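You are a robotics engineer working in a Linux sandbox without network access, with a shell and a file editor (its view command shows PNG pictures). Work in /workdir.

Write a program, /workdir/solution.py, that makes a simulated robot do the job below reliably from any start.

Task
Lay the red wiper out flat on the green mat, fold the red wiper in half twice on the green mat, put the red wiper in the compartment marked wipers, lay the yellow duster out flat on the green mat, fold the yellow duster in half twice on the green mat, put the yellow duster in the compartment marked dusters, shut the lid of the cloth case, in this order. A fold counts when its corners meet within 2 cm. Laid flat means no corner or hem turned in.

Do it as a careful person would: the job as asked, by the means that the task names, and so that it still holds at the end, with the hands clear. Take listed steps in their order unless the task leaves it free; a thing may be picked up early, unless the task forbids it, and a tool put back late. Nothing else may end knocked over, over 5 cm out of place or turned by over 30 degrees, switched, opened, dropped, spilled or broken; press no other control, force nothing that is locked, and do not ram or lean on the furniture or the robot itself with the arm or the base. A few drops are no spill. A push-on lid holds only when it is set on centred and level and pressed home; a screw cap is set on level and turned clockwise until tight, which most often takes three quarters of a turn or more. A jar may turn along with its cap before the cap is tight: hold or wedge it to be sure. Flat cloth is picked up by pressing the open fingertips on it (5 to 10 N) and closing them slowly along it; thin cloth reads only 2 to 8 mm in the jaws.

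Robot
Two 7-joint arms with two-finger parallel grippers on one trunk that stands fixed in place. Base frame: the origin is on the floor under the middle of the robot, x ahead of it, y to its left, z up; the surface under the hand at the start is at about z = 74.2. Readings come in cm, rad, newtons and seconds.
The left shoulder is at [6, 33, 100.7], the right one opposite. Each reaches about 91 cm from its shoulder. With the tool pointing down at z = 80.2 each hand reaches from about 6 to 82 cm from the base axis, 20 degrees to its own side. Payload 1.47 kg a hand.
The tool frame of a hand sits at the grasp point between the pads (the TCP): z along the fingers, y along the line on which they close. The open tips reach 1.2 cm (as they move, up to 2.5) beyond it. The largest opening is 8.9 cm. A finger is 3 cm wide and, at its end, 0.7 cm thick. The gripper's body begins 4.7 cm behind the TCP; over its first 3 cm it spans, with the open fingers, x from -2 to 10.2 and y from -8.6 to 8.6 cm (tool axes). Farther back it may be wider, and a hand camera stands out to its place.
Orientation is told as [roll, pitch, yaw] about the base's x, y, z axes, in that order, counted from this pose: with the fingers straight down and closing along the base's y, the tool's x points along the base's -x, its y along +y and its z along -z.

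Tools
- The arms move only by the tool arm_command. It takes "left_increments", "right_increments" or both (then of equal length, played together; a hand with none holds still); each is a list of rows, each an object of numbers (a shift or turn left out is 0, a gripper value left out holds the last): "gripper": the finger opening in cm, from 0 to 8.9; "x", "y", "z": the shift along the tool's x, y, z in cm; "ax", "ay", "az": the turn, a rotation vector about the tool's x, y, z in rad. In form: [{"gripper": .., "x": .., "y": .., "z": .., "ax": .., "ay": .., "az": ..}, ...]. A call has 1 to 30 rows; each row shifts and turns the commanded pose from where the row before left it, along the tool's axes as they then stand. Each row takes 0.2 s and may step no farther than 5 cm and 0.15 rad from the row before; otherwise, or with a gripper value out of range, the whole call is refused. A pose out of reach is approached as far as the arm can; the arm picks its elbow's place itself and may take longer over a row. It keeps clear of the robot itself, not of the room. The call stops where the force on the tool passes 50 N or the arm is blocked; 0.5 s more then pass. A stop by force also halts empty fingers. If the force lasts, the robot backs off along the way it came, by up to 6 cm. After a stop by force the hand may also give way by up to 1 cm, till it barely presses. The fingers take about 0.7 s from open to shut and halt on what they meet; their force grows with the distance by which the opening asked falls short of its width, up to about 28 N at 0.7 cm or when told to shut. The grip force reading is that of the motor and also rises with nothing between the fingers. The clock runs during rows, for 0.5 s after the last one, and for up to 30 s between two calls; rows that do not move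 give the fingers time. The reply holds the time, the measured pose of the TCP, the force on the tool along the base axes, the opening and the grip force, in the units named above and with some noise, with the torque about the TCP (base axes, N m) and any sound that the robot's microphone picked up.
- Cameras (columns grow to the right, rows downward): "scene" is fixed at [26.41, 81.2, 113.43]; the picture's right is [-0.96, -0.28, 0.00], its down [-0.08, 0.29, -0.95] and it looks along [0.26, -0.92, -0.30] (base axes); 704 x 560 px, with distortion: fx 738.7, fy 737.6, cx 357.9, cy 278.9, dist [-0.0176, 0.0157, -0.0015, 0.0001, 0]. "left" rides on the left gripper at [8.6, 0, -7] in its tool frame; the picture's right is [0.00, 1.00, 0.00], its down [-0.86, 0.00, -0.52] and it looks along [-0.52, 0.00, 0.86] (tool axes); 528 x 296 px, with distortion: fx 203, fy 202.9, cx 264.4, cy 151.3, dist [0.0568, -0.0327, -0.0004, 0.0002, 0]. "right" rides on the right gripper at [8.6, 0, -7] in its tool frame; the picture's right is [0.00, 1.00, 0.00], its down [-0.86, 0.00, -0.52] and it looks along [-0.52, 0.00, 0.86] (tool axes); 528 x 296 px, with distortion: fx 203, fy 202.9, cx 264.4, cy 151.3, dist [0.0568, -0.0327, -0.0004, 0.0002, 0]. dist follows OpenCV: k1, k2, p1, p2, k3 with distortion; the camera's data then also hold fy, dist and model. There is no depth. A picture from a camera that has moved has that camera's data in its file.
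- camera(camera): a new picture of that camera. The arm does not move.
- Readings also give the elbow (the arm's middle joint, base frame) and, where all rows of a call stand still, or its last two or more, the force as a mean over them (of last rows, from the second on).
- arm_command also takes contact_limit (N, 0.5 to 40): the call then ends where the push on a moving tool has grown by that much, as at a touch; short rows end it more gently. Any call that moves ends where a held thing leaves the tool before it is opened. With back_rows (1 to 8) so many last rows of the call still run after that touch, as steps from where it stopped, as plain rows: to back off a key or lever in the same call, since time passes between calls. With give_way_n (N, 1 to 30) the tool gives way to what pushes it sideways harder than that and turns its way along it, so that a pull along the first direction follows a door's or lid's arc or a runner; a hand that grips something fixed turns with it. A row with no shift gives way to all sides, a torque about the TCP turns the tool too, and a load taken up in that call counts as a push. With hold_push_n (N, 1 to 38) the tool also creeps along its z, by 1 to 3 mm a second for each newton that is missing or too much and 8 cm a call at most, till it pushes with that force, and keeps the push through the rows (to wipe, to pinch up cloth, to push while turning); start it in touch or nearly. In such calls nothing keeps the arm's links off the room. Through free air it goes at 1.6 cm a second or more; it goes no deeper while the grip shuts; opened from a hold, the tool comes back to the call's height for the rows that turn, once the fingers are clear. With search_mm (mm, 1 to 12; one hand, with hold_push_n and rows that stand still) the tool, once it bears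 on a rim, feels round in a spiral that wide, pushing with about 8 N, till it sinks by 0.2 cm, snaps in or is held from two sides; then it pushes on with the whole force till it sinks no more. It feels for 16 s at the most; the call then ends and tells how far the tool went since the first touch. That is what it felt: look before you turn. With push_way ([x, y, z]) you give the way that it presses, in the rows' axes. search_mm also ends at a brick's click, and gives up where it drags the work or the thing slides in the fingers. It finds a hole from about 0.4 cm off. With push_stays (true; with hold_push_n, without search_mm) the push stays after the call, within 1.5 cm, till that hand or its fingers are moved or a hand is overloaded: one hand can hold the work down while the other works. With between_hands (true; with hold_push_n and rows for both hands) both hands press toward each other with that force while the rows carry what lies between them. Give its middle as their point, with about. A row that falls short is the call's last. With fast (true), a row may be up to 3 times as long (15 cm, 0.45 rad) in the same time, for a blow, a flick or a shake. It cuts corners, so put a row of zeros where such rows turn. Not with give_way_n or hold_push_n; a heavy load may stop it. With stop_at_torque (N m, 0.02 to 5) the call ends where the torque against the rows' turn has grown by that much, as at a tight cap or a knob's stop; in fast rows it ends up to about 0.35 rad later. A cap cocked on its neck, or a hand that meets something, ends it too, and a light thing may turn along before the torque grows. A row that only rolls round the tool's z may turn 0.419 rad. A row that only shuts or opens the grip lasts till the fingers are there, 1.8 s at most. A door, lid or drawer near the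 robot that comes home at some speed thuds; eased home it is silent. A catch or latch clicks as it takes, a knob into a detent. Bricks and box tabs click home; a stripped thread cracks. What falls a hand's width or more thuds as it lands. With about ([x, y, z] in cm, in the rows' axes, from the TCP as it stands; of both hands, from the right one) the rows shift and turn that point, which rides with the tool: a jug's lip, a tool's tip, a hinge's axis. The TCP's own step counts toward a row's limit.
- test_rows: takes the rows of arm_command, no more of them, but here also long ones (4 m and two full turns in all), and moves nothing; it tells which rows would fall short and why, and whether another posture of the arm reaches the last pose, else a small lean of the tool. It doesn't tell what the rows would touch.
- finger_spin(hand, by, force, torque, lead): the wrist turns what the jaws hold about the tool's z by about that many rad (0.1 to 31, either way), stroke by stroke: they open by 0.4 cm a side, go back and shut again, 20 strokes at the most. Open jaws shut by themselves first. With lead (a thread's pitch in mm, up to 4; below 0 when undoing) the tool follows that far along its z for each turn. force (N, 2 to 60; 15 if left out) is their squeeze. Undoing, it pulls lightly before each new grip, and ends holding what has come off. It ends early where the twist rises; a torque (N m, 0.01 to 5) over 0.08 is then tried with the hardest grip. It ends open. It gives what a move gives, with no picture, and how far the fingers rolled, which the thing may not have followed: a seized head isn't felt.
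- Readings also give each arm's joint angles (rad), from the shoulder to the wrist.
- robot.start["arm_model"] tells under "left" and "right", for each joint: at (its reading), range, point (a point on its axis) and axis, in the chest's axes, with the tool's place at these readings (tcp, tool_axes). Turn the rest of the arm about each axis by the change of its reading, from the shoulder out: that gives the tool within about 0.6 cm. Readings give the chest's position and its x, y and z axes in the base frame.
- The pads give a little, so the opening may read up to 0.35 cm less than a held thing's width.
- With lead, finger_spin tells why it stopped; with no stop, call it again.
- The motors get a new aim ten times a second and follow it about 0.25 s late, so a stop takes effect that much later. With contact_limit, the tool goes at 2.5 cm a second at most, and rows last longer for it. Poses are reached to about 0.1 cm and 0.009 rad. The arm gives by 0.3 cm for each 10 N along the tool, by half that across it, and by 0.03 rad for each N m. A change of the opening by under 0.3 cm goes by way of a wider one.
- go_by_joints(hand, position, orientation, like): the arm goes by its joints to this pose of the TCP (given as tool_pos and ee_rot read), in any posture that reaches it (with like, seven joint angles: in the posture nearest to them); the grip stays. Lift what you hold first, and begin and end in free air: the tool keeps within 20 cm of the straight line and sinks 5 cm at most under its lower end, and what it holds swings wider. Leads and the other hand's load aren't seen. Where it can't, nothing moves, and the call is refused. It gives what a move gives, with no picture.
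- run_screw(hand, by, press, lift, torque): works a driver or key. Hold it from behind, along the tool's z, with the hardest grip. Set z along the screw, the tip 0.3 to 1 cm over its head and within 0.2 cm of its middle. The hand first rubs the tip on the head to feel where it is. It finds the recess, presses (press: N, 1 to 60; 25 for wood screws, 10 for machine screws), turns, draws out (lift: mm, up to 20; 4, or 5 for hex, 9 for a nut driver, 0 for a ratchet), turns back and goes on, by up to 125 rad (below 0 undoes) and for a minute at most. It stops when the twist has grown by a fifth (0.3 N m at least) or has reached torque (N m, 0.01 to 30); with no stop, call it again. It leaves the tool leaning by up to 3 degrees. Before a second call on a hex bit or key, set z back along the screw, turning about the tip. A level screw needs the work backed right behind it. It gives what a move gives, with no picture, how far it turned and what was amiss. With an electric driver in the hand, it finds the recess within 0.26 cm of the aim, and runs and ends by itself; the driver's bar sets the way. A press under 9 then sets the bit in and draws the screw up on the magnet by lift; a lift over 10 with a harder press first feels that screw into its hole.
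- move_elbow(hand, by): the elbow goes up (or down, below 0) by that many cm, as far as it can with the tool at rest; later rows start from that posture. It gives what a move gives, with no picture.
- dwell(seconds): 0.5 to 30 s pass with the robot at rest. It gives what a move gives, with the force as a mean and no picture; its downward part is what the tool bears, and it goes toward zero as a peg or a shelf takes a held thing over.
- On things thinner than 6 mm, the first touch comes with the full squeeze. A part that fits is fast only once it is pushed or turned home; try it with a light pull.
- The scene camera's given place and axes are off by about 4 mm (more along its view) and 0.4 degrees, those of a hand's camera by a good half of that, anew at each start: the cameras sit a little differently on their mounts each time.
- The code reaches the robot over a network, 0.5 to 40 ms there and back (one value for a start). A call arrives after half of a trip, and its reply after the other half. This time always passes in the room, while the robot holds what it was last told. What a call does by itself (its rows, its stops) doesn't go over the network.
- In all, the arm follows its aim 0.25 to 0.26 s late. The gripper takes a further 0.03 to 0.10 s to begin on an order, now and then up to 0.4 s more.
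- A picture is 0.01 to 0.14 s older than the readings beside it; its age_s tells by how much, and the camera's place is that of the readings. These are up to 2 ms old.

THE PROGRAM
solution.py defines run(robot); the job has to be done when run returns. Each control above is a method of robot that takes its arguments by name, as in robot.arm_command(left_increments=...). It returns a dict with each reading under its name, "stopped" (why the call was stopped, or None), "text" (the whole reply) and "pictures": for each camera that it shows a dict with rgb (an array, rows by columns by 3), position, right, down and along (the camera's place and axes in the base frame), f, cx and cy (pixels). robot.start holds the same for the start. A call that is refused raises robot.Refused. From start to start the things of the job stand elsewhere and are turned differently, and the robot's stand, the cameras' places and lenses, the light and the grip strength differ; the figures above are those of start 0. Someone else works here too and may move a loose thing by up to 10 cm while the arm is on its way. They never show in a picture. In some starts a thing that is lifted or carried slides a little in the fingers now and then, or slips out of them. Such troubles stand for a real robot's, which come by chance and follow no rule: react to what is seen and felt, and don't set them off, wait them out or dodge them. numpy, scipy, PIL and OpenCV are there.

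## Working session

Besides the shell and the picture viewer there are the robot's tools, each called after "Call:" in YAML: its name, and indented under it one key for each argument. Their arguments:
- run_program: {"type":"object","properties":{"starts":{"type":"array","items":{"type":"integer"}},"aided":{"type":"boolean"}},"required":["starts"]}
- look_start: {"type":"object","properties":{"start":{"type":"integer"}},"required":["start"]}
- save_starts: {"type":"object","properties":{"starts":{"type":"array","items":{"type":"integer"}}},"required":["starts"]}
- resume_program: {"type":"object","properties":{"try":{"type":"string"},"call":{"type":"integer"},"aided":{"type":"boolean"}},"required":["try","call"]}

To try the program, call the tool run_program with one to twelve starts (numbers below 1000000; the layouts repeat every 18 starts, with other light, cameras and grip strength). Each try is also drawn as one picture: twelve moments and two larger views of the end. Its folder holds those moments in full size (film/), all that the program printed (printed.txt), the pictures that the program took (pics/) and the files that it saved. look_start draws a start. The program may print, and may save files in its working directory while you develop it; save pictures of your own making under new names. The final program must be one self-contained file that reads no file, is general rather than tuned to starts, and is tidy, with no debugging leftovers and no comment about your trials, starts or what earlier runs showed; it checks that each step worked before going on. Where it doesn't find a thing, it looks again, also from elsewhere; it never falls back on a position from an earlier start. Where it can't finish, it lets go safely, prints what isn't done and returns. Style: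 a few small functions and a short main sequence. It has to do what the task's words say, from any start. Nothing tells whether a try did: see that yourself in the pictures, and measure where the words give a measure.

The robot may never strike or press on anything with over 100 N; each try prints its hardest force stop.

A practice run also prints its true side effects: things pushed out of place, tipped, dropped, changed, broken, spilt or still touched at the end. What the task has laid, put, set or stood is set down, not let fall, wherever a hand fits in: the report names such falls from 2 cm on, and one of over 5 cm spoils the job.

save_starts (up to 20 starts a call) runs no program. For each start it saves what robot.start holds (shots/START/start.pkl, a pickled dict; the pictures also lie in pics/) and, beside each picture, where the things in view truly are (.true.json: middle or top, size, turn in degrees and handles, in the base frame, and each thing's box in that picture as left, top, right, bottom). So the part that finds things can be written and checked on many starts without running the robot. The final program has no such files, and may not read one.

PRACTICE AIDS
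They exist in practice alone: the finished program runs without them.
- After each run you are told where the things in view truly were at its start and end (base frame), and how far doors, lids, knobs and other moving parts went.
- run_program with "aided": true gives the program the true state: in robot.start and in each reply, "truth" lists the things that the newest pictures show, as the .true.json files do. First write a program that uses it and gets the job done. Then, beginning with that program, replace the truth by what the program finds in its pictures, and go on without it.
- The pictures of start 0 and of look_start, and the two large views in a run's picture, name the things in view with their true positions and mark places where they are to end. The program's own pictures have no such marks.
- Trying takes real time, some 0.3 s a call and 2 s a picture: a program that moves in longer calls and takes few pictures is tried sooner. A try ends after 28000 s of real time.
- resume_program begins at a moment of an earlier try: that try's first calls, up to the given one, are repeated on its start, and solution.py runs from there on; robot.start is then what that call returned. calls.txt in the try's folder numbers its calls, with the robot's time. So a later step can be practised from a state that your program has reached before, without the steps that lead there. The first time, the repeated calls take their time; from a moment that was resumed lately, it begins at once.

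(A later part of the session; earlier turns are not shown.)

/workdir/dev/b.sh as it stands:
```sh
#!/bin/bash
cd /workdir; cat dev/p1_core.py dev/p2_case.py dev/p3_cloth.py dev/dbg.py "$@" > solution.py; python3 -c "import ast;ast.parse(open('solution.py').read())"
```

```bash
cd /workdir; cat src/c_cloth.py
```

```text
# ---------------------------------------------------------------- cloth: seeing

SIDE = 29.5   # a cloth's side
FLAT = 1.0    # the greatest flaw of a cloth that counts as flat
X, Y = np.eye(2)


def silhouette(view, colour):
    """The pixels of the largest patch of a colour, and its border to a fraction of a pixel."""
    _, parts, stats, _ = cv2.connectedComponentsWithStats(opened(view.colour[colour], 3))
    patch = parts == 1 + np.argmax(np.r_[stats[1:, cv2.CC_STAT_AREA], 0])
    if patch.sum() < 300:
        return patch, np.zeros((1, 2))
    tint = view.rgb[..., 0] - view.rgb[..., 1 if colour == "red" else 2]
    tint = np.where(grown(~patch, 3), tint / max(np.median(tint[patch]), 1) * grown(patch, 5), 1)
    fine = np.uint8(cv2.resize(np.float32(tint), None, fx=4, fy=4) > 0.3)
    return patch, (max(cv2.findContours(fine, cv2.RETR_EXTERNAL, cv2.CHAIN_APPROX_NONE)[0], key=len)[:, 0] - 1.5) / 4


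class Outline:
    """The outline of a cloth, seen from above."""

    STEP = 0.25

    def __init__(self, view, colour, z):
        patch, border = silhouette(view, colour)
        edge = gaussian_filter1d(on_plane(view.camera, border, z), 2.0, axis=0, mode="wrap")
        moments = cv2.moments(np.float32(edge))
        self.area = moments["m00"]
        self.middle = np.array([moments["m10"], moments["m01"]]) / max(self.area, 1)
        self.found = 100 < self.area < 1400 and np.abs(self.middle - [55, 0]).max() < 80
        self.whole = not (grown(patch, 5) & ~np.pad(view.clear[1:-1, 1:-1], 1)).any()
        if self.found:
            run = np.concatenate([[0], np.cumsum(np.linalg.norm(np.diff(edge, axis=0), axis=1))])
            self.edge = np.stack([np.interp(np.arange(0, run[-1], self.STEP), run, e) for e in edge.T], 1)
            self.cover = cv2.fillPoly(np.zeros(MAP_SHAPE, np.uint8), [np.int32(to_cells(self.edge)[:, ::-1] + 0.5)], 1) > 0

    def bends(self, arm):
        """For each point of the outline, the inner angle between the points an arm's length away, and the way that halves it."""
        before, after = (np.roll(self.edge, sign * int(arm / self.STEP), 0) - self.edge for sign in (1, -1))
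        sense = np.sign(cross(self.edge, np.roll(self.edge, -1, 0)).sum())
        angle = np.arctan2(sense * cross(after, before), (after * before).sum(1)) % (2 * np.pi)
        return angle, way(np.arctan2(after[:, 1], after[:, 0]) + sense * angle / 2).T

    def corners(self, widest=2.65):
        """The places where the outline juts out."""
        angle, inward = self.bends(4.0)
        sharpest = (angle == minimum_filter1d(angle, 17, mode="wrap")) & (angle < widest)
        return [Corner(self.edge[i], inward[i], angle[i]) for i in np.flatnonzero(sharpest)]

    def inward(self, a, b):
        """The direction into the cloth, square to the line from a to b."""
        return leftward(unit(b - a)) * np.sign(cross(b - a, self.middle - a))

    def straying(self, a, b):
        """How far the cloth stands out beyond the line from a to b, plus how far its edge falls short of it."""
        out = (a - self.edge) @ self.inward(a, b)
        slot = np.int32(((self.edge - a) @ unit(b - a)) // 2)
        short = [-out[slot == s].max() for s in range(int(np.linalg.norm(b - a) // 2)) if (slot == s).any()]
        return out.max() + np.mean(np.maximum(short, 0))

    def frame(self):
        """Where the corners would be if the middle parts of the four sides ran on straight."""
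        box, lines = np.array(cv2.boxPoints(cv2.minAreaRect(np.float32(self.edge))), float), []
        for a, b in zip(box, np.roll(box, -1, 0)):
            share, off = (self.edge - a) @ (b - a) / ((b - a) @ (b - a)), np.abs(cross(unit(b - a), self.edge - a))
            near = self.edge[(abs(share - 0.5) < 0.3) & (off < 4)]
            fit = cv2.fitLine(np.float32(near if len(near) > 5 else [a, b]), cv2.DIST_HUBER, 0, 0.01, 0.01).ravel()
            lines.append((fit[2:], fit[:2]))
        return np.array([p + u * cross(q - p, v) / cross(u, v) for (p, u), (q, v) in zip(lines, np.roll(lines, 1, 0))], float)

    def ends(self, direction):
        """The frame's corners: the two that lie toward a direction, then the other two; the left one first."""
        frame = self.frame()
        frame = frame[np.argsort(-frame @ direction)]
        return np.array([pair[np.argsort(-cross(direction, pair))] for pair in (frame[:2], frame[2:])])

    def threads(self, direction, inset=2.0):
        """The lines over the cloth that run a little inside its left and its right side, each from its front end to its rear."""
        lines = []
        for (front, rear), side in zip(self.ends(direction).swapaxes(0, 1), (1, -1)):
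            along = unit(front - rear)
            start = rear - side * inset * leftward(along)
            reach = ((self.edge - start) @ along)[np.abs(cross(along, self.edge - start)) < 0.25]
            lines.append(start + np.outer([reach.max(), reach.min()] if len(reach) else [0, 0], along))
        return np.array(lines)

    def lengths(self, direction, inset=2.0):
        return np.linalg.norm(np.diff(self.threads(direction, inset), axis=1)[:, 0], axis=1)

    def flaw(self):
        """By how much the cloth is too short in the worst place, or a hem is turned in."""
        frame = self.frame()
        hems = frame + np.linspace(0.1, 0.9, 15)[:, None, None] * (np.roll(frame, -1, 0) - frame)
        dent = np.linalg.norm(hems[..., None, :] - self.edge, axis=-1).min(-1).max()
        return max(dent, np.abs(SIDE - np.array([self.lengths(d, inset) for d in (X, Y) for inset in (2.5, 10)])).max())

    def blunt_corners(self):
        """Those of the frame's corners at which the cloth has no sharp tip."""
        angle = self.bends(1.75)[0]
        return [p for p in self.frame() if angle[np.linalg.norm(self.edge - p, axis=1) < 3].min(initial=np.pi) > 2.13]

    def overhang(self, mat):
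        return np.abs(self.edge - mat).max() - MAT_HALF

    def lies_flat(self, mat):
        return self.flaw() < FLAT and not self.blunt_corners() and self.overhang(mat) < 1

    def covers(self, points):
        return self.cover[tuple(np.moveaxis(np.int32(np.clip(to_cells(points) + 0.5, 0, np.array(MAP_SHAPE) - 1)), -1, 0))]

    def seat(self, tip, inward, opening):
        """The spot nearest to a tip where both open fingertips, closing inward, stand on the cloth."""
        turn = np.array([inward, leftward(inward)])
        spots = tip + np.stack(np.meshgrid(np.arange(0, 8, 0.2), np.arange(-5, 5, 0.2)), -1).reshape(-1, 2) @ turn
        sole = np.array([[opening / 2 + out, side] for out in (0.3, 0.9) for side in np.linspace(-1.5, 1.5, 7)])
        shares = [self.covers(spots[:, None] + sign * sole @ turn).mean(1) for sign in (1, -1)]
        return spots[np.argmin(np.linalg.norm(spots - tip, axis=1) + 50 * np.maximum(0.8 - np.minimum(*shares), 0))]


def find_cloth(rig, colour, spot, distance, height=LOW, z=TABLE + 0.3):
    """A cloth's whole outline; it is sought at a spot first, then all over the table."""
    for place, away in [(spot, distance)] + [(p, 54) for p in LOOKOUTS]:
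        cloth = Outline(rig.look_down(place, away, height), colour, z)
        if cloth.found and not cloth.whole:
            cloth = Outline(rig.look_down(cloth.middle + [3, 0], min(away + 12, 56), CLEAR), colour, z)
        if cloth.found:
            return cloth
        height = CLEAR
    raise Trouble(f"the {colour} cloth is not to be seen")


def find_hems(view, colour, spot, inward):
    """How far inward of a spot a strip's edge lies, and how much of its lower layer shows: the upper hem draws a dark line on it."""
    depth, t = np.arange(-3, 7, 0.05), np.arange(-2, 2, 0.1)
    points = level(spot + depth[:, None, None] * inward + t[:, None] * leftward(inward), TABLE + 0.3)
    edge = np.median(depth[(view.sample(view.colour[colour], points) > 0.5).argmax(0)])
    if abs(edge) > 2.5:
        raise Trouble("the strip's edge is not where it was seen")
    dip = gaussian_filter(np.log(view.sample(view.rgb[..., 0], points) + 1), (3, 3), order=(2, 0)) * 9
    dip[(depth < edge + 0.7) | (depth > edge + 3.6)] = 0
    lined = dip.max(0) > 0.02
    return edge, np.percentile(depth[dip.argmax(0)][lined], 35) + 0.15 - edge if lined.mean() > 0.5 else 0.0


# ---------------------------------------------------------------- cloth: handling

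PINCH_Z = TABLE + TIP + 0.3
PINCH = 4.4   # the opening from which cloth is pinched
PRESS = 8.5   # the force with which the fingertips take hold of flat cloth


def clearance(left, right):
    """The gap between the two arms with their hands and cameras, seen from above."""
    share = np.linspace(0, 1, 25)[:, None]
    parts = []
    for hand, p in zip(HANDS, (left, right)):
        arm = SHOULDER[hand][:2] + share * (p[:2] - SHOULDER[hand][:2])
        body = p[:2] + np.array([[-9, 0], [-5, 0], [0, 5], [0, -5]]) @ [way(p[3]), leftward(way(p[3]))]
        parts.append((np.vstack([arm, body]), np.r_[np.full(len(arm), 6.0), np.full(len(body), 3.5)]))
    (a, ra), (b, rb) = parts
    return (np.linalg.norm(a[:, None] - b, axis=-1) - ra[:, None] - rb).min()


def grasps_at(hand, xy, inward):
    """The grasps in which a hand can pinch at a spot with its jaws along a direction, the easier one first."""
    grasps = [Grasp(aim(hand, xy, PINCH_Z, bearing(inward) + side * np.pi / 2), side) for side in (1, -1)]
    return sorted((g for g in grasps if abs(twist(hand, g.pose)) < 2.7 and 22 < stretch(hand, g.pose) < 65.5),
                  key=lambda g: abs(twist(hand, g.pose)))


def best_pair(lefts, rights):
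    """The cost of the most comfortable pair of grasps for the two hands, and that pair."""
    pairs = [(max(0, 6 - gap) ** 2 / 8 + 0.15 * (abs(twist("left", a.pose)) + abs(twist("right", b.pose))), {"left": a, "right": b})
             for a in lefts for b in rights for gap in [clearance(a.pose, b.pose)] if gap > 1.5 and a.pose[1] > b.pose[1] - 12]
    return cheapest(pairs)


def hover(rig, poses, opening, above=3.5, height=LOW):
    rig.travel({h: shifted(p, z=above) for h, p in poses.items()}, height, grip=opening)


def descend(rig, poses):
    """Brings hovering hands straight over their poses, then down to them or till they touch."""
    rig.move({h: [shifted(p, z=min(1.5, rig.where(h)[2] - p[2]))] for h, p in poses.items()}, 10)
    rig.move({h: [p] for h, p in poses.items()}, contact_limit=8)


def stroke(rig, grasps, first, last, force):
    """Opens or shuts the fingers slowly while they press on the cloth."""
    widths = np.linspace(first, last, int(abs(last - first) / 0.4) + 1)
    rig.command({h: [{}] * 4 + [{"gripper": float(b), "y": float(g.side * (b - a) / 2), "z": float(tips(a) - tips(b))}
                                for a, b in zip(widths, widths[1:])] for h, g in grasps.items()}, hold_push_n=force)


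def slide(rig, poses, shift, force):
    """Presses the fingertips on the cloth and draws its top layer along."""
    descend(rig, poses)
    steps = int(np.linalg.norm(shift) / 0.5) + 1
    rig.command({h: [{}] * 4 + [row_between(p, shifted(p, shift / steps))] * steps + [{}] for h, p in poses.items()}, hold_push_n=force)


def check_hold(rig, hands):
    if not all(map(rig.holds, hands)):
        raise Trouble("a hand has no cloth")


def pinch(rig, grasps, opening=PINCH):
    """Pinches up the cloth under hovering hands."""
    descend(rig, {h: g.pose for h, g in grasps.items()})
    stroke(rig, grasps, opening, 0, PRESS)
    rig.grip(grasps, 0)
    rig.rise(grasps, 2.5, 5)
    check_hold(rig, grasps)


def pick(rig, grasps, opening=PINCH):
    hover(rig, {h: g.pose for h, g in grasps.items()}, opening, 6)
    pinch(rig, grasps, opening)


class Pair:
    """Both hands, moved as one with the cloth between them. Its angle is square to the line through the hands."""

    def __init__(self, rig):
        self.rig = rig
        self.poses = {h: rig.where(h) for h in HANDS}
        gap = (self.poses["left"] - self.poses["right"])[:2]
        self.centre, self.span = self.poses["right"][:2] + gap / 2, np.linalg.norm(gap)
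        self.angle = wrapped(bearing(gap) - np.pi / 2)

    def paths(self, stages, angle, span=None):
        """The hands' poses for stages (centre, height of the fingertips), at an angle or at a list of angles."""
        paths = {h: [] for h in HANDS}
        for (centre, height), angle in zip(stages, np.broadcast_to(angle, len(stages))):
            turn = np.array([way(angle - self.angle), leftward(way(angle - self.angle))])
            for hand, p in self.poses.items():
                xy = centre + (p[:2] - self.centre) @ turn * (span or self.span) / self.span
                paths[hand].append(pose(xy, TABLE + TIP + height, p[3] + angle - self.angle, p[4:] @ turn))
        return paths

    def carry(self, stages, angle, speed, span=None, **options):
        self.rig.move(self.paths(stages, angle, span), speed, grip=0, **options)
        check_hold(self.rig, HANDS)

    def bring(self, goal, angle, heights, speed):
        """Lifts the cloth to the first height, and turns it on its way to a goal, which it reaches at the second."""
        shares = np.array([0, 0.33, 0.67, 1])
        self.carry([(self.centre + (goal - self.centre) * s, np.interp(s, [0, 0.5], heights)) for s in shares],
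                   self.angle + (angle - self.angle) * shares, speed)

    def lay(self, goal, angle, sense, track, speed=9.0):
        """Lays the hanging halves down, trailing, along a track of (distance past the goal, height), and lets the fold tip over."""
        ahead = sense * way(angle)
        self.carry([(goal + past * ahead, height) for past, height in track], angle, speed)
        self.rig.grip(HANDS, 1.8)
        past, height = track[-1]
        self.rig.move(self.paths([(goal + (past + 2.2) * ahead, height + up) for up in (2.2, 10)], angle), 8)


# ---------------------------------------------------------------- laying out

def work_spot(mat, slack):
    """The place nearest to both arms among those within a slack of the mat's middle."""
    return np.clip([50.0, -2.0], mat - slack, mat + slack)


def fetch(rig, mat, cloth, z):
    """Lifts the cloth by its middle from where it lies, at a height, and sets it down on the mat."""
    hand = "left" if cloth.middle[1] > 0 else "right"
    grasp = Grasp(aim(hand, cloth.seat(cloth.middle, Y, PINCH), z, np.pi), 0)
    hover(rig, {hand: grasp.pose}, PINCH, 7, CLEAR)
    rig.move({hand: [grasp.pose]}, contact_limit=6)
    stroke(rig, {hand: grasp}, PINCH, 0, PRESS)
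    rig.grip([hand], 0)
    goal = pose(work_spot(mat + [0, 10], 5), TABLE + 4.5, grasp.pose[3])
    rig.move({hand: [shifted(grasp.pose, z=32), shifted(goal, z=30), shifted(goal, 8 * Y)]}, 15)
    rig.grip([hand], PINCH)


def open_up(rig, mat, colour, cloth, last_hold):
    """Draws the heap out over the mat by a tip, and takes a second hold at the widest point of its side."""
    corners = sorted(cloth.corners(), key=lambda c: 6 * abs(c.angle - np.pi / 2) - np.linalg.norm(c.point - last_hold))
    grasps = [g for c in corners for g in grasps_at("left", cloth.seat(c.point + 4.6 * c.inward, c.inward, 4.8), c.inward)
              if g.pose[0] + max(9, -12 * np.cos(g.pose[3])) < mat[0] + 33]
    if not grasps:
        fetch(rig, mat, cloth, PINCH_Z)
        raise Trouble("the cloth was out of the left hand's reach")
    first, direction = grasps[0], way(0.7)
    end = np.minimum(mat + [17, 15], [65, 14])
    last_hold[:] = first.pose[:2]
    pick(rig, {"left": first}, 4.8)
    last_hold[:] = end
    heading = bearing(direction) + np.pi / 2
    track = [pose(end - 38 * s * direction, TABLE + TIP + 1.5 + 38.5 * s, heading) for s in (1, 0.75, 0.5, 0.25, 0)]
    rig.move({"left": [shifted(rig.where("left"), z=22)] + track}, 20, grip=0)
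    check_hold(rig, ["left"])
    kite = Outline(rig.look_down(end - 20 * direction + [4, -10], 46), colour, TABLE + 0.3)
    options = []
    for corner in kite.corners(widest=2.8) if kite.found else []:
        apart, inward = np.linalg.norm(corner.point - end), kite.inward(corner.point, end)
        cost, pair = best_pair([Grasp(rig.where("left"), first.side)], grasps_at("right", kite.seat(corner.point, inward, PINCH), inward))
        if apart > 19 and pair:
            cost += abs(apart - 25) / 4 + 2 * abs(corner.angle - np.pi / 2) - abs(cross(direction, corner.point - end)) / 3
            options.append((cost, pair))
    if not options:
        raise Trouble("the cloth offers no second hold")
    pair = cheapest(options)[1]
    pick(rig, {"right": pair["right"]})
    return pair


def trailing_side(cloth, ahead, holds):
    """Grasps at the ends of the stretch of outline that looks most like a whole side and was laid down first."""
    corners, options = cloth.corners(), []
    rear = min([c.point @ ahead for c in corners], default=0)
    for a, b in product(corners, corners):
        apart, behind = np.linalg.norm(a.point - b.point), a.point @ ahead - rear
        if 18 < apart < 1.2 * SIDE and behind <= min(b.point @ ahead - rear, 6):
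            inward = cloth.inward(a.point, b.point)
            spots = [cloth.seat(c.point, inward, PINCH) for c in (a, b)]
            cost, pair = cheapest([best_pair(grasps_at("left", p, inward), grasps_at("right", q, inward)) for p, q in (spots, spots[::-1])])
            cost += (abs(apart - SIDE) + behind) / 4 + cloth.straying(a.point, b.point) / 2
            cost += 1.5 * abs(a.angle - np.pi / 2) + abs(b.angle - np.pi / 2) + any(np.linalg.norm(b.point - p) < 8 for p in holds)
            options.append((cost, pair))
    return cheapest(options)[1]


def lay_out(rig, mat, grasps, sense):
    """Lifts the cloth by both hands, pulls it taut and lays it down, drawing it along x; tells where the hands let go."""
    pair = Pair(rig)
    end = np.array([np.clip(mat[0] + sense * 18.5, 33, 70), work_spot(mat, 4.5)[1]])
    start = end - 31 * sense * X
    pair.bring(start, 0.0, (14, 34), 20)
    pair.carry([(start, 34)], 0.0, 2.5, max(pair.span, SIDE + 3), contact_limit=2.5)
    track = [(start + past * sense * X, height) for past, height in ((2, 27), (12, 18), (22, 9), (31, 0.7))]
    pair.carry(track, 0.0, 20, Pair(rig).span - 0.6)
    holds = [rig.where(h)[:2] for h in HANDS]
    stroke(rig, grasps, 0.2, 6.0, 4.0)
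    rig.rise(HANDS, 8)
    return holds


def unroll(rig, cloth, sense, distance):
    """Slides the cloth back by its trailing corners, which unrolls what is turned under at its other end."""
    corners = cloth.ends(-sense * X)[0][::-sense]
    across = unit(corners[0] - corners[1])
    back = sense * leftward(across)
    poses = {h: aim(h, corner - 2.6 * back - side * 2.5 * across, PINCH_Z, bearing(-side * across))
             for h, corner, side in zip(HANDS, corners, (1, -1))}
    hover(rig, poses, 2.0, 5)
    slide(rig, poses, distance * back, PRESS)
    rig.rise(HANDS, 6, 10)


def iron(rig, cloth, corner):
    """Pins the cloth near a corner with one finger and strokes the tip out with the other."""
    inward = unit(cloth.middle - corner)
    hands = HANDS if corner[1] > cloth.middle[1] else HANDS[::-1]
    for hand, grasp in [(h, g) for h in hands for g in grasps_at(h, corner + 4.2 * inward, inward)][:1]:
        hover(rig, {hand: grasp.pose}, 0.8, 5)
        descend(rig, {hand: grasp.pose})
        stroke(rig, {hand: grasp}, 0.8, 5.4, 5.0)
        rig.rise([hand], 6, 10)


def smooth_out(rig, mat, colour, spot, sense):
    """Unrolls the leading hem of a cloth that has just been laid down, and irons its corners; gives its outline."""
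    cloth, flaw = find_cloth(rig, colour, spot, 44), np.inf
    while cloth.area > 700 and FLAT <= cloth.flaw() < flaw - 0.7:
        flaw, rear = cloth.flaw(), sense * (sense * cloth.edge[:, 0]).min()
        room = MAT_HALF + sense * (rear - mat[0]) if sense > 0 else min(mat[0] + MAT_HALF, 74) - rear
        if room < 2:
            break
        unroll(rig, cloth, sense, min(room, 2 * flaw + 1.5, 10))
        cloth = find_cloth(rig, colour, cloth.middle - 3 * sense * X, 44)
    if cloth.flaw() < 2 * FLAT and cloth.blunt_corners():
        for corner in cloth.blunt_corners():
            iron(rig, cloth, corner)
        cloth = find_cloth(rig, colour, cloth.middle, 44)
    return cloth


def lay_flat(rig, mat, colour, spot):
    """Works the cloth till it is seen to lie flat on the mat, and gives its outline."""
    cloth = find_cloth(rig, colour, spot, 52, CLEAR)
    ahead, holds, last_hold = way(STRIP), [], cloth.middle.copy()
    for attempt in range(16):
        if cloth.lies_flat(mat):
            return cloth
        try:
            spread = cloth.area > (700 if attempt % 6 == 5 else 380) and cloth.overhang(mat) < 12
            grasps, sense = trailing_side(cloth, ahead, holds) if spread else None, 1
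            if grasps:
                pick(rig, grasps)
                left, right = (g.pose[:2] for g in grasps.values())
                sense = -1 if cross(left - right, cloth.middle - right) < 0 else 1
            else:
                grasps = open_up(rig, mat, colour, cloth, last_hold)
            holds, ahead = lay_out(rig, mat, grasps, sense), sense * X
            cloth = smooth_out(rig, mat, colour, np.mean(holds, 0) - 12 * ahead, sense)
        except Trouble as trouble:
            print(f"laying out the {colour} cloth: {trouble}; going on")
            rig.retreat()
            cloth = find_cloth(rig, colour, work_spot(mat, 3.5), 52, CLEAR)
    raise Trouble(f"the {colour} cloth does not come to lie flat")


# ---------------------------------------------------------------- folding and stowing

STRIP = np.radians(60)   # the way the first fold faces, at which both arms have room for the second
FOLD_TRACK = [(-11, 14), (-8.5, 12.2), (-2.5, 7.2), (3.5, 2.7), (5.2, 1.6)]
STOW_TRACK = [(-6.5, 16), (-8.0, 14.8), (-8.0, 13.6), (-5.5, 12.3), (-0.5, 7.6), (3.7, 3.3), (5.0, 2.1)]


def fold_down(rig, goal, angle, sense):
    pair = Pair(rig)
    pair.bring(goal - sense * 11 * way(angle), angle, (16.5, 16.5), 10)
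    pair.lay(goal, angle, sense, FOLD_TRACK)


def fold_first(rig, mat, colour, cloth):
    """Folds the flat cloth into a strip, and gives the strip's outline."""
    middles = cloth.threads(X).mean(1)
    heading = bearing(middles[0] - middles[1])
    pick(rig, {h: Grasp(aim(h, middle, PINCH_Z, heading), 0) for h, middle in zip(HANDS, middles)})
    spot = work_spot(mat, np.array([3.0, 5.0]))
    fold_down(rig, spot, STRIP, 1)
    strip = find_cloth(rig, colour, spot, 38)
    if np.abs(strip.lengths(way(STRIP)) - SIDE / 2).max() > 0.9 or np.abs(strip.lengths(leftward(way(STRIP))) - SIDE).max() > 1.2:
        raise Trouble("the corners of the first fold do not meet")
    return strip


def bare_hem(rig, colour, spot, inward):
    """Slides the strip's upper layer back till a fingertip fits on the lower hem; gives that hem's middle and the width bared."""
    hold = aim("right", spot + 3.5 * inward, PINCH_Z, bearing(inward))
    hover(rig, {"right": hold}, PINCH)
    for _ in range(5):
        edge, bared = find_hems(rig.look("right"), colour, spot, inward)
        if 1.4 < bared < 2.5:
            return spot + edge * inward, bared
        press = pose(spot + (edge + bared + 2.0) * inward, PINCH_Z + 0.1, hold[3])
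        slide(rig, {"right": press}, (1.9 - bared + 0.5 * np.sign(1.9 - bared)) * inward, 5.0)
        rig.move({"right": [shifted(rig.where("right"), z=1.5), shifted(hold, z=3.5)]}, 8)
    raise Trouble("the strip's lower hem cannot be bared")


def fold_second(rig, mat, colour, strip, sense):
    """Folds the strip into a packet whose new fold faces along x, in the given sense; gives the packet's outline.

    On the mat a pinch takes the top layer alone. So the open edge is pinched up by its bared lower hem,
    the upper layer is slid home over the ridge that this leaves, and the ridge is then taken with both layers.
    """
    hem, fold = strip.threads(leftward(way(STRIP))).mean(1)
    inward = unit(fold - hem)
    hem, bared = bare_hem(rig, colour, hem - 2.0 * inward, inward)

    def on_hem(depth, z):
        return aim("right", hem + depth * inward, PINCH_Z + z, bearing(inward))

    poses = {"left": aim("left", fold + 1.4 * inward, PINCH_Z + 0.1, bearing(-inward)), "right": on_hem(bared - 1.9, 0.1)}
    hover(rig, poses, PINCH)
    descend(rig, poses)
    stroke(rig, {h: Grasp(p, 0) for h, p in poses.items()}, PINCH, 0, PRESS)
    check_hold(rig, HANDS)
    rig.move({"right": [on_hem(bared - 1.9, 0.3)]}, 5)
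    rig.grip(["right"], 4.0)
    rig.move({"right": [on_hem(bared - 1.9, 0.9), on_hem(bared - 0.1, 0.9)]}, 5)
    slide(rig, {"right": on_hem(bared - 0.1, 0.2)}, -(bared + 0.2) * inward, 5.0)
    rig.move({"right": [on_hem(-0.2, 0.9), on_hem(1.2, 0.9), on_hem(1.2, 0.6)]}, 5)
    rig.grip(HANDS, 0)
    rig.move({h: [shifted(rig.where(h), z=TABLE + 5.2 - rig.where(h)[2])] for h in HANDS}, 5, grip=0)
    check_hold(rig, HANDS)
    spot = np.clip([47.5, 10.0], mat - 11.5, mat + 11.5)
    fold_down(rig, spot, 0.0, sense)
    return find_packet(rig, colour, spot, LOW, TABLE + 0.6)


def find_packet(rig, colour, spot, height, z):
    """The twice folded cloth's outline, if its layers cover one another."""
    packet = find_cloth(rig, colour, spot, 26 if height == LOW else 34, height, z)
    if np.abs(np.array([packet.lengths(X), packet.lengths(Y)]) - SIDE / 2).max() > 1.8:
        raise Trouble("the packet's corners do not meet")
    return packet


def stow(rig, mat, case, colour, packet, sense):
    """Fetches the case, with the cloth's compartment next to the packet, and lays the packet in."""
    goal = np.array([max(mat[0] - 13.5, 45), packet.edge[:, 1].min() - 22.5, np.pi * (sense > 0)])
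    persist(rig, move_case, mat, case, goal)
    packet = find_packet(rig, colour, packet.middle, CLEAR, TABLE + 0.6)
    left, right = packet.threads(sense * X)[::sense, 0]
    across = unit(left - right)
    ahead = -sense * leftward(across)
    grasps = {h: Grasp(aim(h, (left + right) / 2 - 0.85 * ahead + side * 6.4 * across, PINCH_Z + 0.5, bearing(-side * across),
                           -0.1 * ahead - side * 0.07 * across), sense * side) for h, side in zip(HANDS, (1, -1))}
    hover(rig, {h: g.pose for h, g in grasps.items()}, 3.8, 4, CLEAR)
    pinch(rig, grasps, 3.8)
    pair, angle = Pair(rig), wrapped(2 * case[2]) / 2
    spot = on_case(case, [0, -sense * CASE_HALF[1] / 2, 0])[:2]
    pair.carry([(pair.centre - back * ahead, height) for back, height in ((2, 8), (6, 14), (8, 20))], pair.angle, 10)
    pair.carry([(spot - sense * 5 * way(angle), 20)], angle, 8)
    pair.lay(spot, angle, sense, STOW_TRACK, 7)
    if np.abs(find_packet(rig, colour, spot, CLEAR, TABLE + 1.0).edge - spot).max() > CASE_HALF[0] + 0.5:
        raise Trouble("the packet does not lie within its compartment")


# ---------------------------------------------------------------- the job

def park_case(rig, mat, case):
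    persist(rig, move_case, mat, case, np.array([*(mat - [2, 47]), -np.pi / 2]))


def free_cloth(rig, mat, case, colour):
    """Takes the cloth off the case if it lies in or on it; gives its place."""
    for _ in range(4):
        cloth = find_cloth(rig, colour, work_spot(mat, 8), 52, CLEAR)
        if (np.abs((cloth.edge - case[:2]) @ np.column_stack([way(case[2]), leftward(way(case[2]))])) > CASE_HALF - 1).any(1).all():
            return cloth.middle
        fetch(rig, mat, cloth, PINCH_Z + 0.5)
    raise Trouble(f"the {colour} cloth does not come off the case")


def put_away(rig, mat, case, colour, sense):
    """Lays a cloth out, folds it twice and stows it; begins anew if a step goes wrong."""
    spot = mat + [0.0, 38.0]
    for _ in range(6):
        park_case(rig, mat, case)
        cloth = lay_flat(rig, mat, colour, spot)
        try:
            strip = fold_first(rig, mat, colour, cloth)
            packet = fold_second(rig, mat, colour, strip, sense)
            return stow(rig, mat, case, colour, packet, sense)
        except Trouble as trouble:
            print(f"the {colour} cloth: {trouble}; laying it out anew")
            rig.retreat()
            spot = persist(rig, free_cloth, mat, case, colour)
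    raise Trouble(f"the {colour} cloth keeps losing its shape")


def run(robot):
    rig = Rig(robot)
    undone = ["fold and stow the red wiper", "fold and stow the yellow duster", "put the case back and shut its lid"]
    try:
        rig.retreat()
        mat, home = persist(rig, survey)
        case = home.copy()
        park_case(rig, mat, case)
        persist(rig, calibrate, mat)
        for colour, sense in (("red", 1), ("yellow", -1)):
            put_away(rig, mat, case, colour, sense)
            undone.pop(0)
        persist(rig, move_case, mat, case, home - [*(1.5 * outward("right", home)), 0])
        persist(rig, shut_lid, mat, case)
        print("Done: both cloths are folded and in the shut case.")
    except (Trouble, robot.Refused) as trouble:
        print(f"Giving up, as {trouble}. Not done: {'; '.join(undone)}.")
    rig.retreat()
```

```bash
cd /workdir; cat src/spy.py; cat dev/x2.py; cat dev/x1.py; cat src/b.sh; cat dev/flow.sh
```

```text
# ================================================================ development hooks
import os, glob, builtins, traceback
START = int(os.getcwd().split('start')[-1].split('_')[0]) if 'start' in os.getcwd() else -1
def _r(x):
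    if isinstance(x, (np.ndarray, float, np.floating)): return np.round(np.asarray(x, float), 2).tolist()
    if isinstance(x, (tuple, list)): return [_r(y) for y in x]
    if isinstance(x, Outline):
        d = way(STRIP) if 380 < x.area < 500 else X
        return f'area={x.area:.0f} whole={x.whole} mid={_r(x.middle)} size={_r(np.r_[x.lengths(d), x.lengths(leftward(d))])} blunt={len(x.blunt_corners())} flaw={x.flaw():.2f}'
    if isinstance(x, dict): return {k: _r(v) for k, v in x.items()}
    return x
def log(*a):
    with open('log.txt', 'a') as f: builtins.print(*[_r(x) for x in a], file=f)
def print(*a):
    log('PRINT', *a)
    if a[0].startswith(('Done', 'Giving')): builtins.print(a[0][:150])
class Spy:
    def __init__(self, robot):
        self.r = robot; self.start = robot.start; self.Refused = robot.Refused; self.n = 0; self.t0 = time.time(); self.truth = {}
    def __getattr__(self, name):
        def call(**kw):
            try: r = getattr(self.r, name)(**kw)
            except self.Refused as e:
                log('REFUSED', name, str(e)[:200]); raise
            self.n += 1
            for t in r.get('truth') or []: self.truth[t['name']] = t
            if name == 'camera':
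                log(f'#{self.n} pic', max(glob.glob('pics/*.png'), key=lambda f: int(f[5:].split('_')[0])), *([] if kw['camera'] == 'scene' else [Rig.where(RIG, kw['camera']), RIG.opening(kw['camera'])]))
            elif 'time_s' in r:
                hs = [h for h in HANDS if h + '_increments' in kw or kw.get('hand') == h] or HANDS
                log(f"#{self.n} t={r['time_s']} real={time.time()-self.t0:.0f}", '' if name == 'arm_command' else name, *[f"{h[0]}:{r[h+'_tool_pos']} f={r[h+'_ft_force']} w={r[h+'_gripper_width']} q={np.round(r[h+'_joint angles'],1).tolist()} ez={r[h+'_elbow'][2]:.0f}".replace(', ', ',') for h in hs], str(r['stopped'] or '')[:110], *[l for l in r['text'].split('\n') if 'sound' in l or 'short' in l or 'heard' in l])
            return r
        return call
def _wrap(name, enter):
    f = globals()[name]
    def g(*a, **k):
        if enter: log('>>', name)
        out = f(*a, **k)
        if not enter: log('==', name, out, *([(t['centre'], t['yaw']) for t in [RIG.robot.truth.get('cloth case')] if t] if name == 'fit_case' else []))
        if name == 'calibrate': log('MOUNT', json.dumps(RIG.mounts['right'].tolist()))
        return out
    g.__name__ = name; globals()[name] = g
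import json
for _n in 'find_cloth find_hems fit_case find_mat is_shut'.split(): _wrap(_n, False)
for _n in 'calibrate carry_case open_up lay_out unroll iron fetch lay_flat fold_first fold_second fold_down stow shut_lid put_away'.split(): _wrap(_n, True)
_init = Rig.__init__
def _rig_init(self, robot):
    global RIG
    RIG = self; _init(self, Spy(robot))
Rig.__init__ = _rig_init
_run = run
def run(robot):
    try: (experiment if 'experiment' in globals() else _run)(robot)
    except Exception:
        log('CRASH', traceback.format_exc()); builtins.print(traceback.format_exc()[-300:])

def experiment(robot):
    rig = Rig(robot)
    rig.retreat()
    mat, home = persist(rig, survey)
    case = home.copy()
    park_case(rig, mat, case)
    persist(rig, calibrate, mat)
    persist(rig, move_case, mat, case, home - [*(1.5 * outward("right", home)), 0])
    persist(rig, shut_lid, mat, case, tries=2)
    rig.retreat()

def experiment(robot):
    rig = Rig(robot)
    mat, home = persist(rig, survey)
    case = home.copy()
    colour, sense = (("red", 1), ("yellow", -1))[START % 2]
    spot = mat + [0.0, 38.0]
    try:
        persist(rig, move_case, mat, case, np.array([*(mat - [2, 47]), -np.pi / 2]))
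        lay_flat(rig, mat, colour, spot)
        persist(rig, fold_first, mat, colour, spot, tries=2)
        persist(rig, fold_second, mat, colour, spot, sense, tries=2)
        persist(rig, stow, mat, colour, spot, sense, case, tries=2)
    except (Spoilt, Trouble) as e:
        log('FAILED', e); rig.retreat()
    persist(rig, move_case, mat, case, home - [*(1.5 * outward("right", home)), 0])
    persist(rig, shut_lid, case, tries=2)
    rig.retreat()
#!/bin/bash
# b.sh final | b.sh [extra files]
cd /workdir
if [ "$1" = final ]; then cat src/a_core.py src/b_case.py src/c_cloth.py > solution.py; else cat src/a_core.py src/b_case.py src/c_cloth.py src/spy.py "$@" > solution.py; fi
python3 -c "import ast;ast.parse(open('solution.py').read())"
#!/bin/bash
# flow.sh RUN [starts]: one paragraph per start
cd /workdir; r=$1; shift; ss="$@"; [ -z "$ss" ] && ss=$(ls -d runs/${r}_start* | sed 's/.*start//' | sort -n)
for s in $ss; do echo "--- $s"; python3 - runs/${r}_start$s/log.txt <<'PY'
import sys,re
out=[];n=0
for l in open(sys.argv[1]):
    l=l.rstrip()
    if l.startswith('#'):
        n=l.split()[0]
        m=re.search(r'(force on the tool[^;]*|blocked[^;]*|passed[^;]*|thud[^.]*|left the[^.]*)',l)
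        if m and 'contact' not in l: out.append(f'[{n} {m.group(1)[:40]}]')
    elif l.startswith('>>'): out.append(l[3:]+n)
    elif l.startswith(('PRINT','FAILED','CRASH')): out.append('<'+l[:110]+'>')
    elif l.startswith('== find_cloth'):
        m=re.search(r'area=(\d+).*size=(.*) flaw=(.*)',l); out.append(f'({m.group(1)} {m.group(2)} {m.group(3)})')
    elif l.startswith('== bared'): out.append('bared'+l[14:])
print(' '.join(out))
PY
done
```

```bash
cd /workdir; src/b.sh dev/x2.py
```

```text
(no output)
```

Call:
run_program:
  starts: [0,1,2,3,4,5,6,7,8,9,10,11]
  aided: true

```text
start 0: the program ran to its end; ended at 210 s after 97 calls; force stops 0; side effects: none; picture: runs/023_start0/film.png
truly, at the start (base frame, cm): red wiper middle [48.5, 18.7, 75.9]; green mat top [58.7, -14.0, 74.2], turned -90.0 degrees; compartment marked wipers top [71.9, -22.1, 74.6], turned 113.0 degrees; yellow duster middle [67.9, 23.5, 76.0]; compartment marked dusters top [54.5, -29.7, 74.6], turned 113.0 degrees; cloth case lid middle [57.8, -13.5, 88.9], turned to 110.0 degrees (shut 0.0, open 110.0); cloth case middle [63.2, -25.9, 76.4], turned 113.0 degrees
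truly, at the end (base frame, cm): red wiper middle [48.5, 18.7, 75.9]; green mat top [58.7, -14.0, 74.2], turned -90.0 degrees; compartment marked wipers top [70.6, -22.0, 74.6], turned 114.0 degrees; yellow duster middle [67.9, 23.5, 76.0]; compartment marked dusters top [53.2, -29.7, 74.6], turned 114.0 degrees; cloth case lid middle [62.1, -26.5, 78.9], turned to -0.0 degrees (shut 0.0, open 110.0)
truly, parts that move: cloth case lid turns from 0 (shut) to 110 (open) degrees: 110 at the start, -0 to 110 on the way, -0 at the end
ine 1148, in g
    out = f(*a, **k)
  File "solution.py", line 539, in shut_lid
    case[:] = find_case(rig, case)
              ~~~~~~~~~^^^^^^^^^^^
  File "solution.py", line 471, in find_case
    raise Trouble("the open case is not to be seen")
<run_path>.Trouble: the open case is not to be seen

start 1: the program ran to its end; ended at 135 s after 60 calls; force stops 0; side effects: none; picture: runs/023_start1/film.png
truly, at the start (base frame, cm): red wiper middle [43.1, 23.7, 76.0]; green mat top [53.8, -9.0, 74.2], turned -90.0 degrees; compartment marked wipers top [41.0, -49.5, 74.5], turned -8.0 degrees; yellow duster middle [67.2, 27.4, 75.8]; compartment marked dusters top [43.6, -30.7, 74.6], turned -8.0 degrees; cloth case lid middle [55.7, -42.0, 88.8], turned to 110.0 degrees (shut 0.0, open 110.0); cloth case middle [42.3, -40.1, 76.4], turned -8.0 degrees
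truly, at the end (base frame, cm): red wiper middle [43.1, 23.7, 76.0]; green mat top [53.8, -9.0, 74.2], turned -90.0 degrees; compartment marked wipers top [39.7, -49.4, 74.5], turned -7.0 degrees; yellow duster middle [67.2, 27.4, 75.8]; compartment marked dusters top [42.2, -30.6, 74.6], turned -7.0 degrees; cloth case lid middle [40.3, -39.9, 78.8], turned to -0.0 degrees (shut 0.0, open 110.0); cloth case middle [40.9, -40.0, 76.4], turned -7.0 degrees
truly, parts that move: cloth case lid turns from 0 (shut) to 110 (open) degrees: 110 at the start, -0 to 110 on the way, -0 at the end

start 2: the program ran to its end; ended at 120 s after 58 calls; force stops 0; side effects: none; picture: runs/023_start2/film.png
truly, at the start (base frame, cm): red wiper middle [30.3, 44.1, 76.2]; green mat top [43.8, 11.0, 74.2], turned -90.0 degrees; compartment marked wipers top [43.7, -28.5, 74.4], turned -106.0 degrees; yellow duster middle [58.2, 44.0, 76.0]; compartment marked dusters top [61.9, -33.7, 74.4], turned -106.0 degrees; cloth case middle [52.8, -31.1, 76.2], turned -106.0 degrees
truly, at the end (base frame, cm): red wiper middle [30.3, 44.1, 76.2]; green mat top [43.8, 11.0, 74.2], turned -90.0 degrees; compartment marked wipers top [42.6, -28.3, 74.4], turned -106.0 degrees; yellow duster middle [58.2, 44.0, 76.0]; compartment marked dusters top [60.8, -33.4, 74.4], turned -106.0 degrees; cloth case lid middle [51.9, -30.2, 78.7], turned to -0.0 degrees (shut 0.0, open 110.0); cloth case middle [51.7, -30.8, 76.2], turned -106.0 degrees
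truly, parts that move: cloth case lid turns from 0 (shut) to 110 (open) degrees: 110 at the start, -0 to 110 on the way, -0 at the end

start 3: the program ran to its end; ended at 134 s after 58 calls; force stops 0; side effects: none; picture: runs/023_start3/film.png
truly, at the start (base frame, cm): red wiper middle [33.7, 24.1, 76.1]; green mat top [43.8, -14.0, 74.2], turned -90.0 degrees; compartment marked wipers top [40.0, -30.2, 74.6], turned -28.0 degrees; yellow duster middle [56.7, 27.2, 75.5]; compartment marked dusters top [49.0, -13.5, 74.6], turned -28.0 degrees; cloth case lid middle [56.4, -28.3, 88.9], turned to 110.0 degrees (shut 0.0, open 110.0); cloth case middle [44.5, -21.9, 76.4], turned -28.0 degrees
truly, at the end (base frame, cm): red wiper middle [33.7, 24.1, 76.1]; green mat top [43.8, -14.0, 74.2], turned -90.0 degrees; compartment marked wipers top [38.5, -30.5, 74.6], turned -29.0 degrees; yellow duster middle [56.7, 27.2, 75.5]; compartment marked dusters top [47.7, -13.8, 74.6], turned -29.0 degrees; cloth case lid middle [42.5, -21.8, 78.9], turned to -0.0 degrees (shut 0.0, open 110.0)
truly, parts that move: cloth case lid turns from 0 (shut) to 110 (open) degrees: 110 at the start, -0 to 110 on the way, -0 at the end

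start 4: the program ran to its end; ended at 127 s after 58 calls; force stops 0; side effects: none; picture: runs/023_start4/film.png
truly, at the start (base frame, cm): red wiper middle [41.8, 29.9, 76.0]; green mat top [53.8, -9.0, 74.2], turned -90.0 degrees; compartment marked wipers top [63.1, -26.8, 74.6], turned -155.0 degrees; yellow duster middle [64.9, 25.8, 76.0]; compartment marked dusters top [71.1, -44.0, 74.5], turned -155.0 degrees; cloth case lid middle [54.9, -41.2, 88.8], turned to 110.0 degrees (shut 0.0, open 110.0); cloth case middle [67.1, -35.4, 76.4], turned -155.0 degrees
truly, at the end (base frame, cm): red wiper middle [41.8, 29.9, 76.0]; green mat top [53.8, -9.0, 74.2], turned -90.0 degrees; compartment marked wipers top [61.9, -26.8, 74.6], turned -156.0 degrees; yellow duster middle [64.9, 25.8, 76.0]; compartment marked dusters top [69.7, -44.1, 74.5], turned -156.0 degrees; cloth case lid middle [66.5, -35.2, 78.9], turned to -0.0 degrees (shut 0.0, open 110.0); cloth case middle [65.8, -35.5, 76.4], turned -156.0 degrees
truly, parts that move: cloth case lid turns from 0 (shut) to 110 (open) degrees: 110 at the start, -0 to 110 on the way, -0 at the end

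start 5: the program ran to its end; ended at 186 s after 86 calls; force stops 0; side effects: none; picture: runs/023_start5/film.png
truly, at the start (base frame, cm): red wiper middle [47.2, 27.3, 76.3]; green mat top [58.8, -14.0, 74.2], turned -90.0 degrees; compartment marked wipers top [69.3, -29.0, 74.6], turned 20.0 degrees; yellow duster middle [69.1, 23.6, 75.7]; compartment marked dusters top [62.7, -11.2, 74.6], turned 20.0 degrees; cloth case middle [66.0, -20.1, 76.4], turned 20.0 degrees; cloth case lid middle [78.7, -15.4, 88.9], turned to 110.0 degrees (shut 0.0, open 110.0)
truly, at the end (base frame, cm): red wiper middle [47.2, 27.3, 76.3]; green mat top [58.8, -14.0, 74.2], turned -90.0 degrees; compartment marked wipers top [68.5, -30.8, 74.6], turned 18.0 degrees; yellow duster middle [69.1, 23.6, 75.7]; compartment marked dusters top [62.6, -12.8, 74.6], turned 18.0 degrees
truly, parts that move: cloth case lid turns from 0 (shut) to 110 (open) degrees: 110 at the start, -0 to 110 on the way, -0 at the end

start 6: the program ran to its end; ended at 123 s after 59 calls; force stops 0; side effects: none; picture: runs/023_start6/film.png
truly, at the start (base frame, cm): red wiper middle [48.2, 25.9, 75.8]; green mat top [58.8, -14.0, 74.2], turned -90.0 degrees; compartment marked wipers top [73.9, -12.7, 74.6], turned 144.0 degrees; yellow duster middle [69.2, 18.3, 75.8]; cloth case lid middle [57.4, -12.4, 88.9], turned to 110.0 degrees (shut 0.0, open 110.0)
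truly, at the end (base frame, cm): red wiper middle [48.2, 25.9, 75.8]; green mat top [58.8, -14.0, 74.2], turned -90.0 degrees; compartment marked wipers top [72.7, -12.5, 74.6], turned 144.0 degrees; yellow duster middle [69.2, 18.3, 75.8]; compartment marked dusters top [61.7, -27.9, 74.6], turned 144.0 degrees
truly, parts that move: cloth case lid turns from 0 (shut) to 110 (open) degrees: 110 at the start, 110 to 110 on the way, 110 at the end

start 7: the program ran to its end; ended at 127 s after 58 calls; force stops 0; side effects: none; picture: runs/023_start7/film.png
truly, at the start (base frame, cm): red wiper middle [39.5, 33.1, 75.9]; green mat top [48.8, -4.0, 74.2], turned -90.0 degrees; compartment marked wipers top [62.7, -32.1, 74.6], turned 154.0 degrees; yellow duster middle [61.4, 27.5, 76.0]; compartment marked dusters top [54.3, -49.2, 74.5], turned 154.0 degrees; cloth case lid middle [46.3, -34.8, 88.8], turned to 110.0 degrees (shut 0.0, open 110.0); cloth case middle [58.5, -40.7, 76.4], turned 154.0 degrees
truly, at the end (base frame, cm): red wiper middle [39.5, 33.1, 75.9]; green mat top [48.8, -4.0, 74.2], turned -90.0 degrees; compartment marked wipers top [61.5, -32.2, 74.6], turned 154.0 degrees; yellow duster middle [61.4, 27.5, 76.0]; compartment marked dusters top [53.0, -49.2, 74.5], turned 154.0 degrees; cloth case lid middle [57.9, -41.0, 78.8], turned to -0.0 degrees (shut 0.0, open 110.0); cloth case middle [57.2, -40.7, 76.4], turned 154.0 degrees
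truly, parts that move: cloth case lid turns from 0 (shut) to 110 (open) degrees: 110 at the start, -0 to 110 on the way, -0 at the end

start 8: the program ran to its end; ended at 198 s after 88 calls; force stops 0; side effects: none; picture: runs/023_start8/film.png
truly, at the start (base frame, cm): red wiper middle [35.8, 27.7, 75.9]; green mat top [48.8, -9.0, 74.2], turned -90.0 degrees; compartment marked wipers top [46.6, -35.9, 74.6], turned 5.0 degrees; yellow duster middle [60.5, 26.7, 76.1]; compartment marked dusters top [45.0, -16.9, 74.6], turned 5.0 degrees; cloth case lid middle [59.3, -25.2, 88.9], turned to 110.0 degrees (shut 0.0, open 110.0); cloth case middle [45.8, -26.4, 76.4], turned 5.0 degrees
truly, at the end (base frame, cm): red wiper middle [35.8, 27.7, 75.9]; green mat top [48.8, -9.0, 74.2], turned -90.0 degrees; compartment marked wipers top [45.4, -36.0, 74.6], turned 5.0 degrees; yellow duster middle [60.5, 26.7, 76.1]; compartment marked dusters top [43.8, -17.1, 74.6], turned 5.0 degrees; cloth case lid middle [43.9, -26.6, 78.9], turned to -0.0 degrees (shut 0.0, open 110.0); cloth case middle [44.6, -26.6, 76.4], turned 5.0 degrees
truly, parts that move: cloth case lid turns from 0 (shut) to 110 (open) degrees: 110 at the start, -0 to 110 on the way, -0 at the end

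start 9: the program ran to its end; ended at 169 s after 85 calls; force stops 0; side effects: none; picture: runs/023_start9/film.png
truly, at the start (base frame, cm): red wiper middle [45.4, 18.0, 75.9]; green mat top [58.8, -14.0, 74.2], turned -90.0 degrees; compartment marked wipers top [72.1, -13.6, 74.6], turned -167.0 degrees; yellow duster middle [67.2, 21.4, 75.8]; compartment marked dusters top [76.5, -32.0, 74.6], turned -167.0 degrees; cloth case lid middle [61.1, -25.9, 88.9], turned to 110.0 degrees (shut 0.0, open 110.0); cloth case middle [74.3, -22.8, 76.4], turned -167.0 degrees
truly, at the end (base frame, cm): red wiper middle [45.4, 18.0, 75.9]; green mat top [58.8, -14.0, 74.2], turned -90.0 degrees; compartment marked wipers top [70.5, -13.5, 74.6], turned -166.0 degrees; yellow duster middle [67.2, 21.4, 75.8]; compartment marked dusters top [75.1, -31.9, 74.6], turned -166.0 degrees
truly, parts that move: cloth case lid turns from 0 (shut) to 110 (open) degrees: 110 at the start, -0 to 110 on the way, -0 at the end

start 10: the program ran to its end; ended at 158 s after 60 calls; force stops 0; side effects: none; picture: runs/023_start10/film.png
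truly, at the start (base frame, cm): red wiper middle [41.6, 31.8, 75.6]; green mat top [53.7, -4.0, 74.2], turned -90.0 degrees; compartment marked wipers top [54.9, -18.3, 74.6], turned 29.0 degrees; yellow duster middle [63.4, 32.0, 75.8]; compartment marked dusters top [45.7, -1.7, 74.6], turned 29.0 degrees; cloth case lid middle [62.2, -3.5, 88.9], turned to 110.0 degrees (shut 0.0, open 110.0); cloth case middle [50.3, -10.0, 76.4], turned 29.0 degrees
truly, at the end (base frame, cm): red wiper middle [41.6, 31.8, 75.6]; green mat top [53.7, -4.0, 74.2], turned -90.0 degrees; compartment marked wipers top [53.5, -18.8, 74.6], turned 29.0 degrees; yellow duster middle [63.4, 32.0, 75.8]; compartment marked dusters top [44.2, -2.2, 74.6], turned 29.0 degrees; cloth case lid middle [48.3, -10.9, 78.9], turned to -0.0 degrees (shut 0.0, open 110.0); cloth case middle [48.9, -10.5, 76.4], turned 29.0 degrees
truly, parts that move: cloth case lid turns from 0 (shut) to 110 (open) degrees: 110 at the start, -0 to 110 on the way, -0 at the end
 in shut_lid
    rig.move({"right": [shifted(rig.where("right"), back[:2], back[2])]}, 8)
    ~~~~~~~~^^^^^^^^^^^^^^^^^^^^^^^^^^^^^^^^^^^^^^^^^^^^^^^^^^^^^^^^^^^^^^^^
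  File "solution.py", line 271, in move
    raise Trouble(f"the {hand} arm fell short")
<run_path>.Trouble: the right arm fell short

start 11: the program ran to its end; ended at 133 s after 56 calls; force stops 0; side effects: none; picture: runs/023_start11/film.png
truly, at the start (base frame, cm): red wiper middle [35.8, 28.7, 76.1]; green mat top [48.8, -4.0, 74.2], turned -90.0 degrees; compartment marked wipers top [67.3, -46.3, 74.4], turned 86.0 degrees; yellow duster middle [61.2, 28.0, 75.9]; compartment marked dusters top [48.3, -45.0, 74.4], turned 86.0 degrees; cloth case lid middle [58.8, -32.2, 88.7], turned to 110.0 degrees (shut 0.0, open 110.0); cloth case middle [57.8, -45.7, 76.2], turned 86.0 degrees
truly, at the end (base frame, cm): red wiper middle [35.8, 28.7, 76.1]; green mat top [48.8, -4.0, 74.2], turned -90.0 degrees; compartment marked wipers top [66.1, -45.8, 74.4], turned 86.0 degrees; yellow duster middle [61.2, 28.0, 75.9]; compartment marked dusters top [47.2, -44.7, 74.4], turned 86.0 degrees; cloth case lid middle [56.6, -45.9, 78.7], turned to -0.0 degrees (shut 0.0, open 110.0); cloth case middle [56.6, -45.2, 76.2], turned 86.0 degrees
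truly, parts that move: cloth case lid turns from 0 (shut) to 110 (open) degrees: 110 at the start, -0 to 110 on the way, -0 at the end
```

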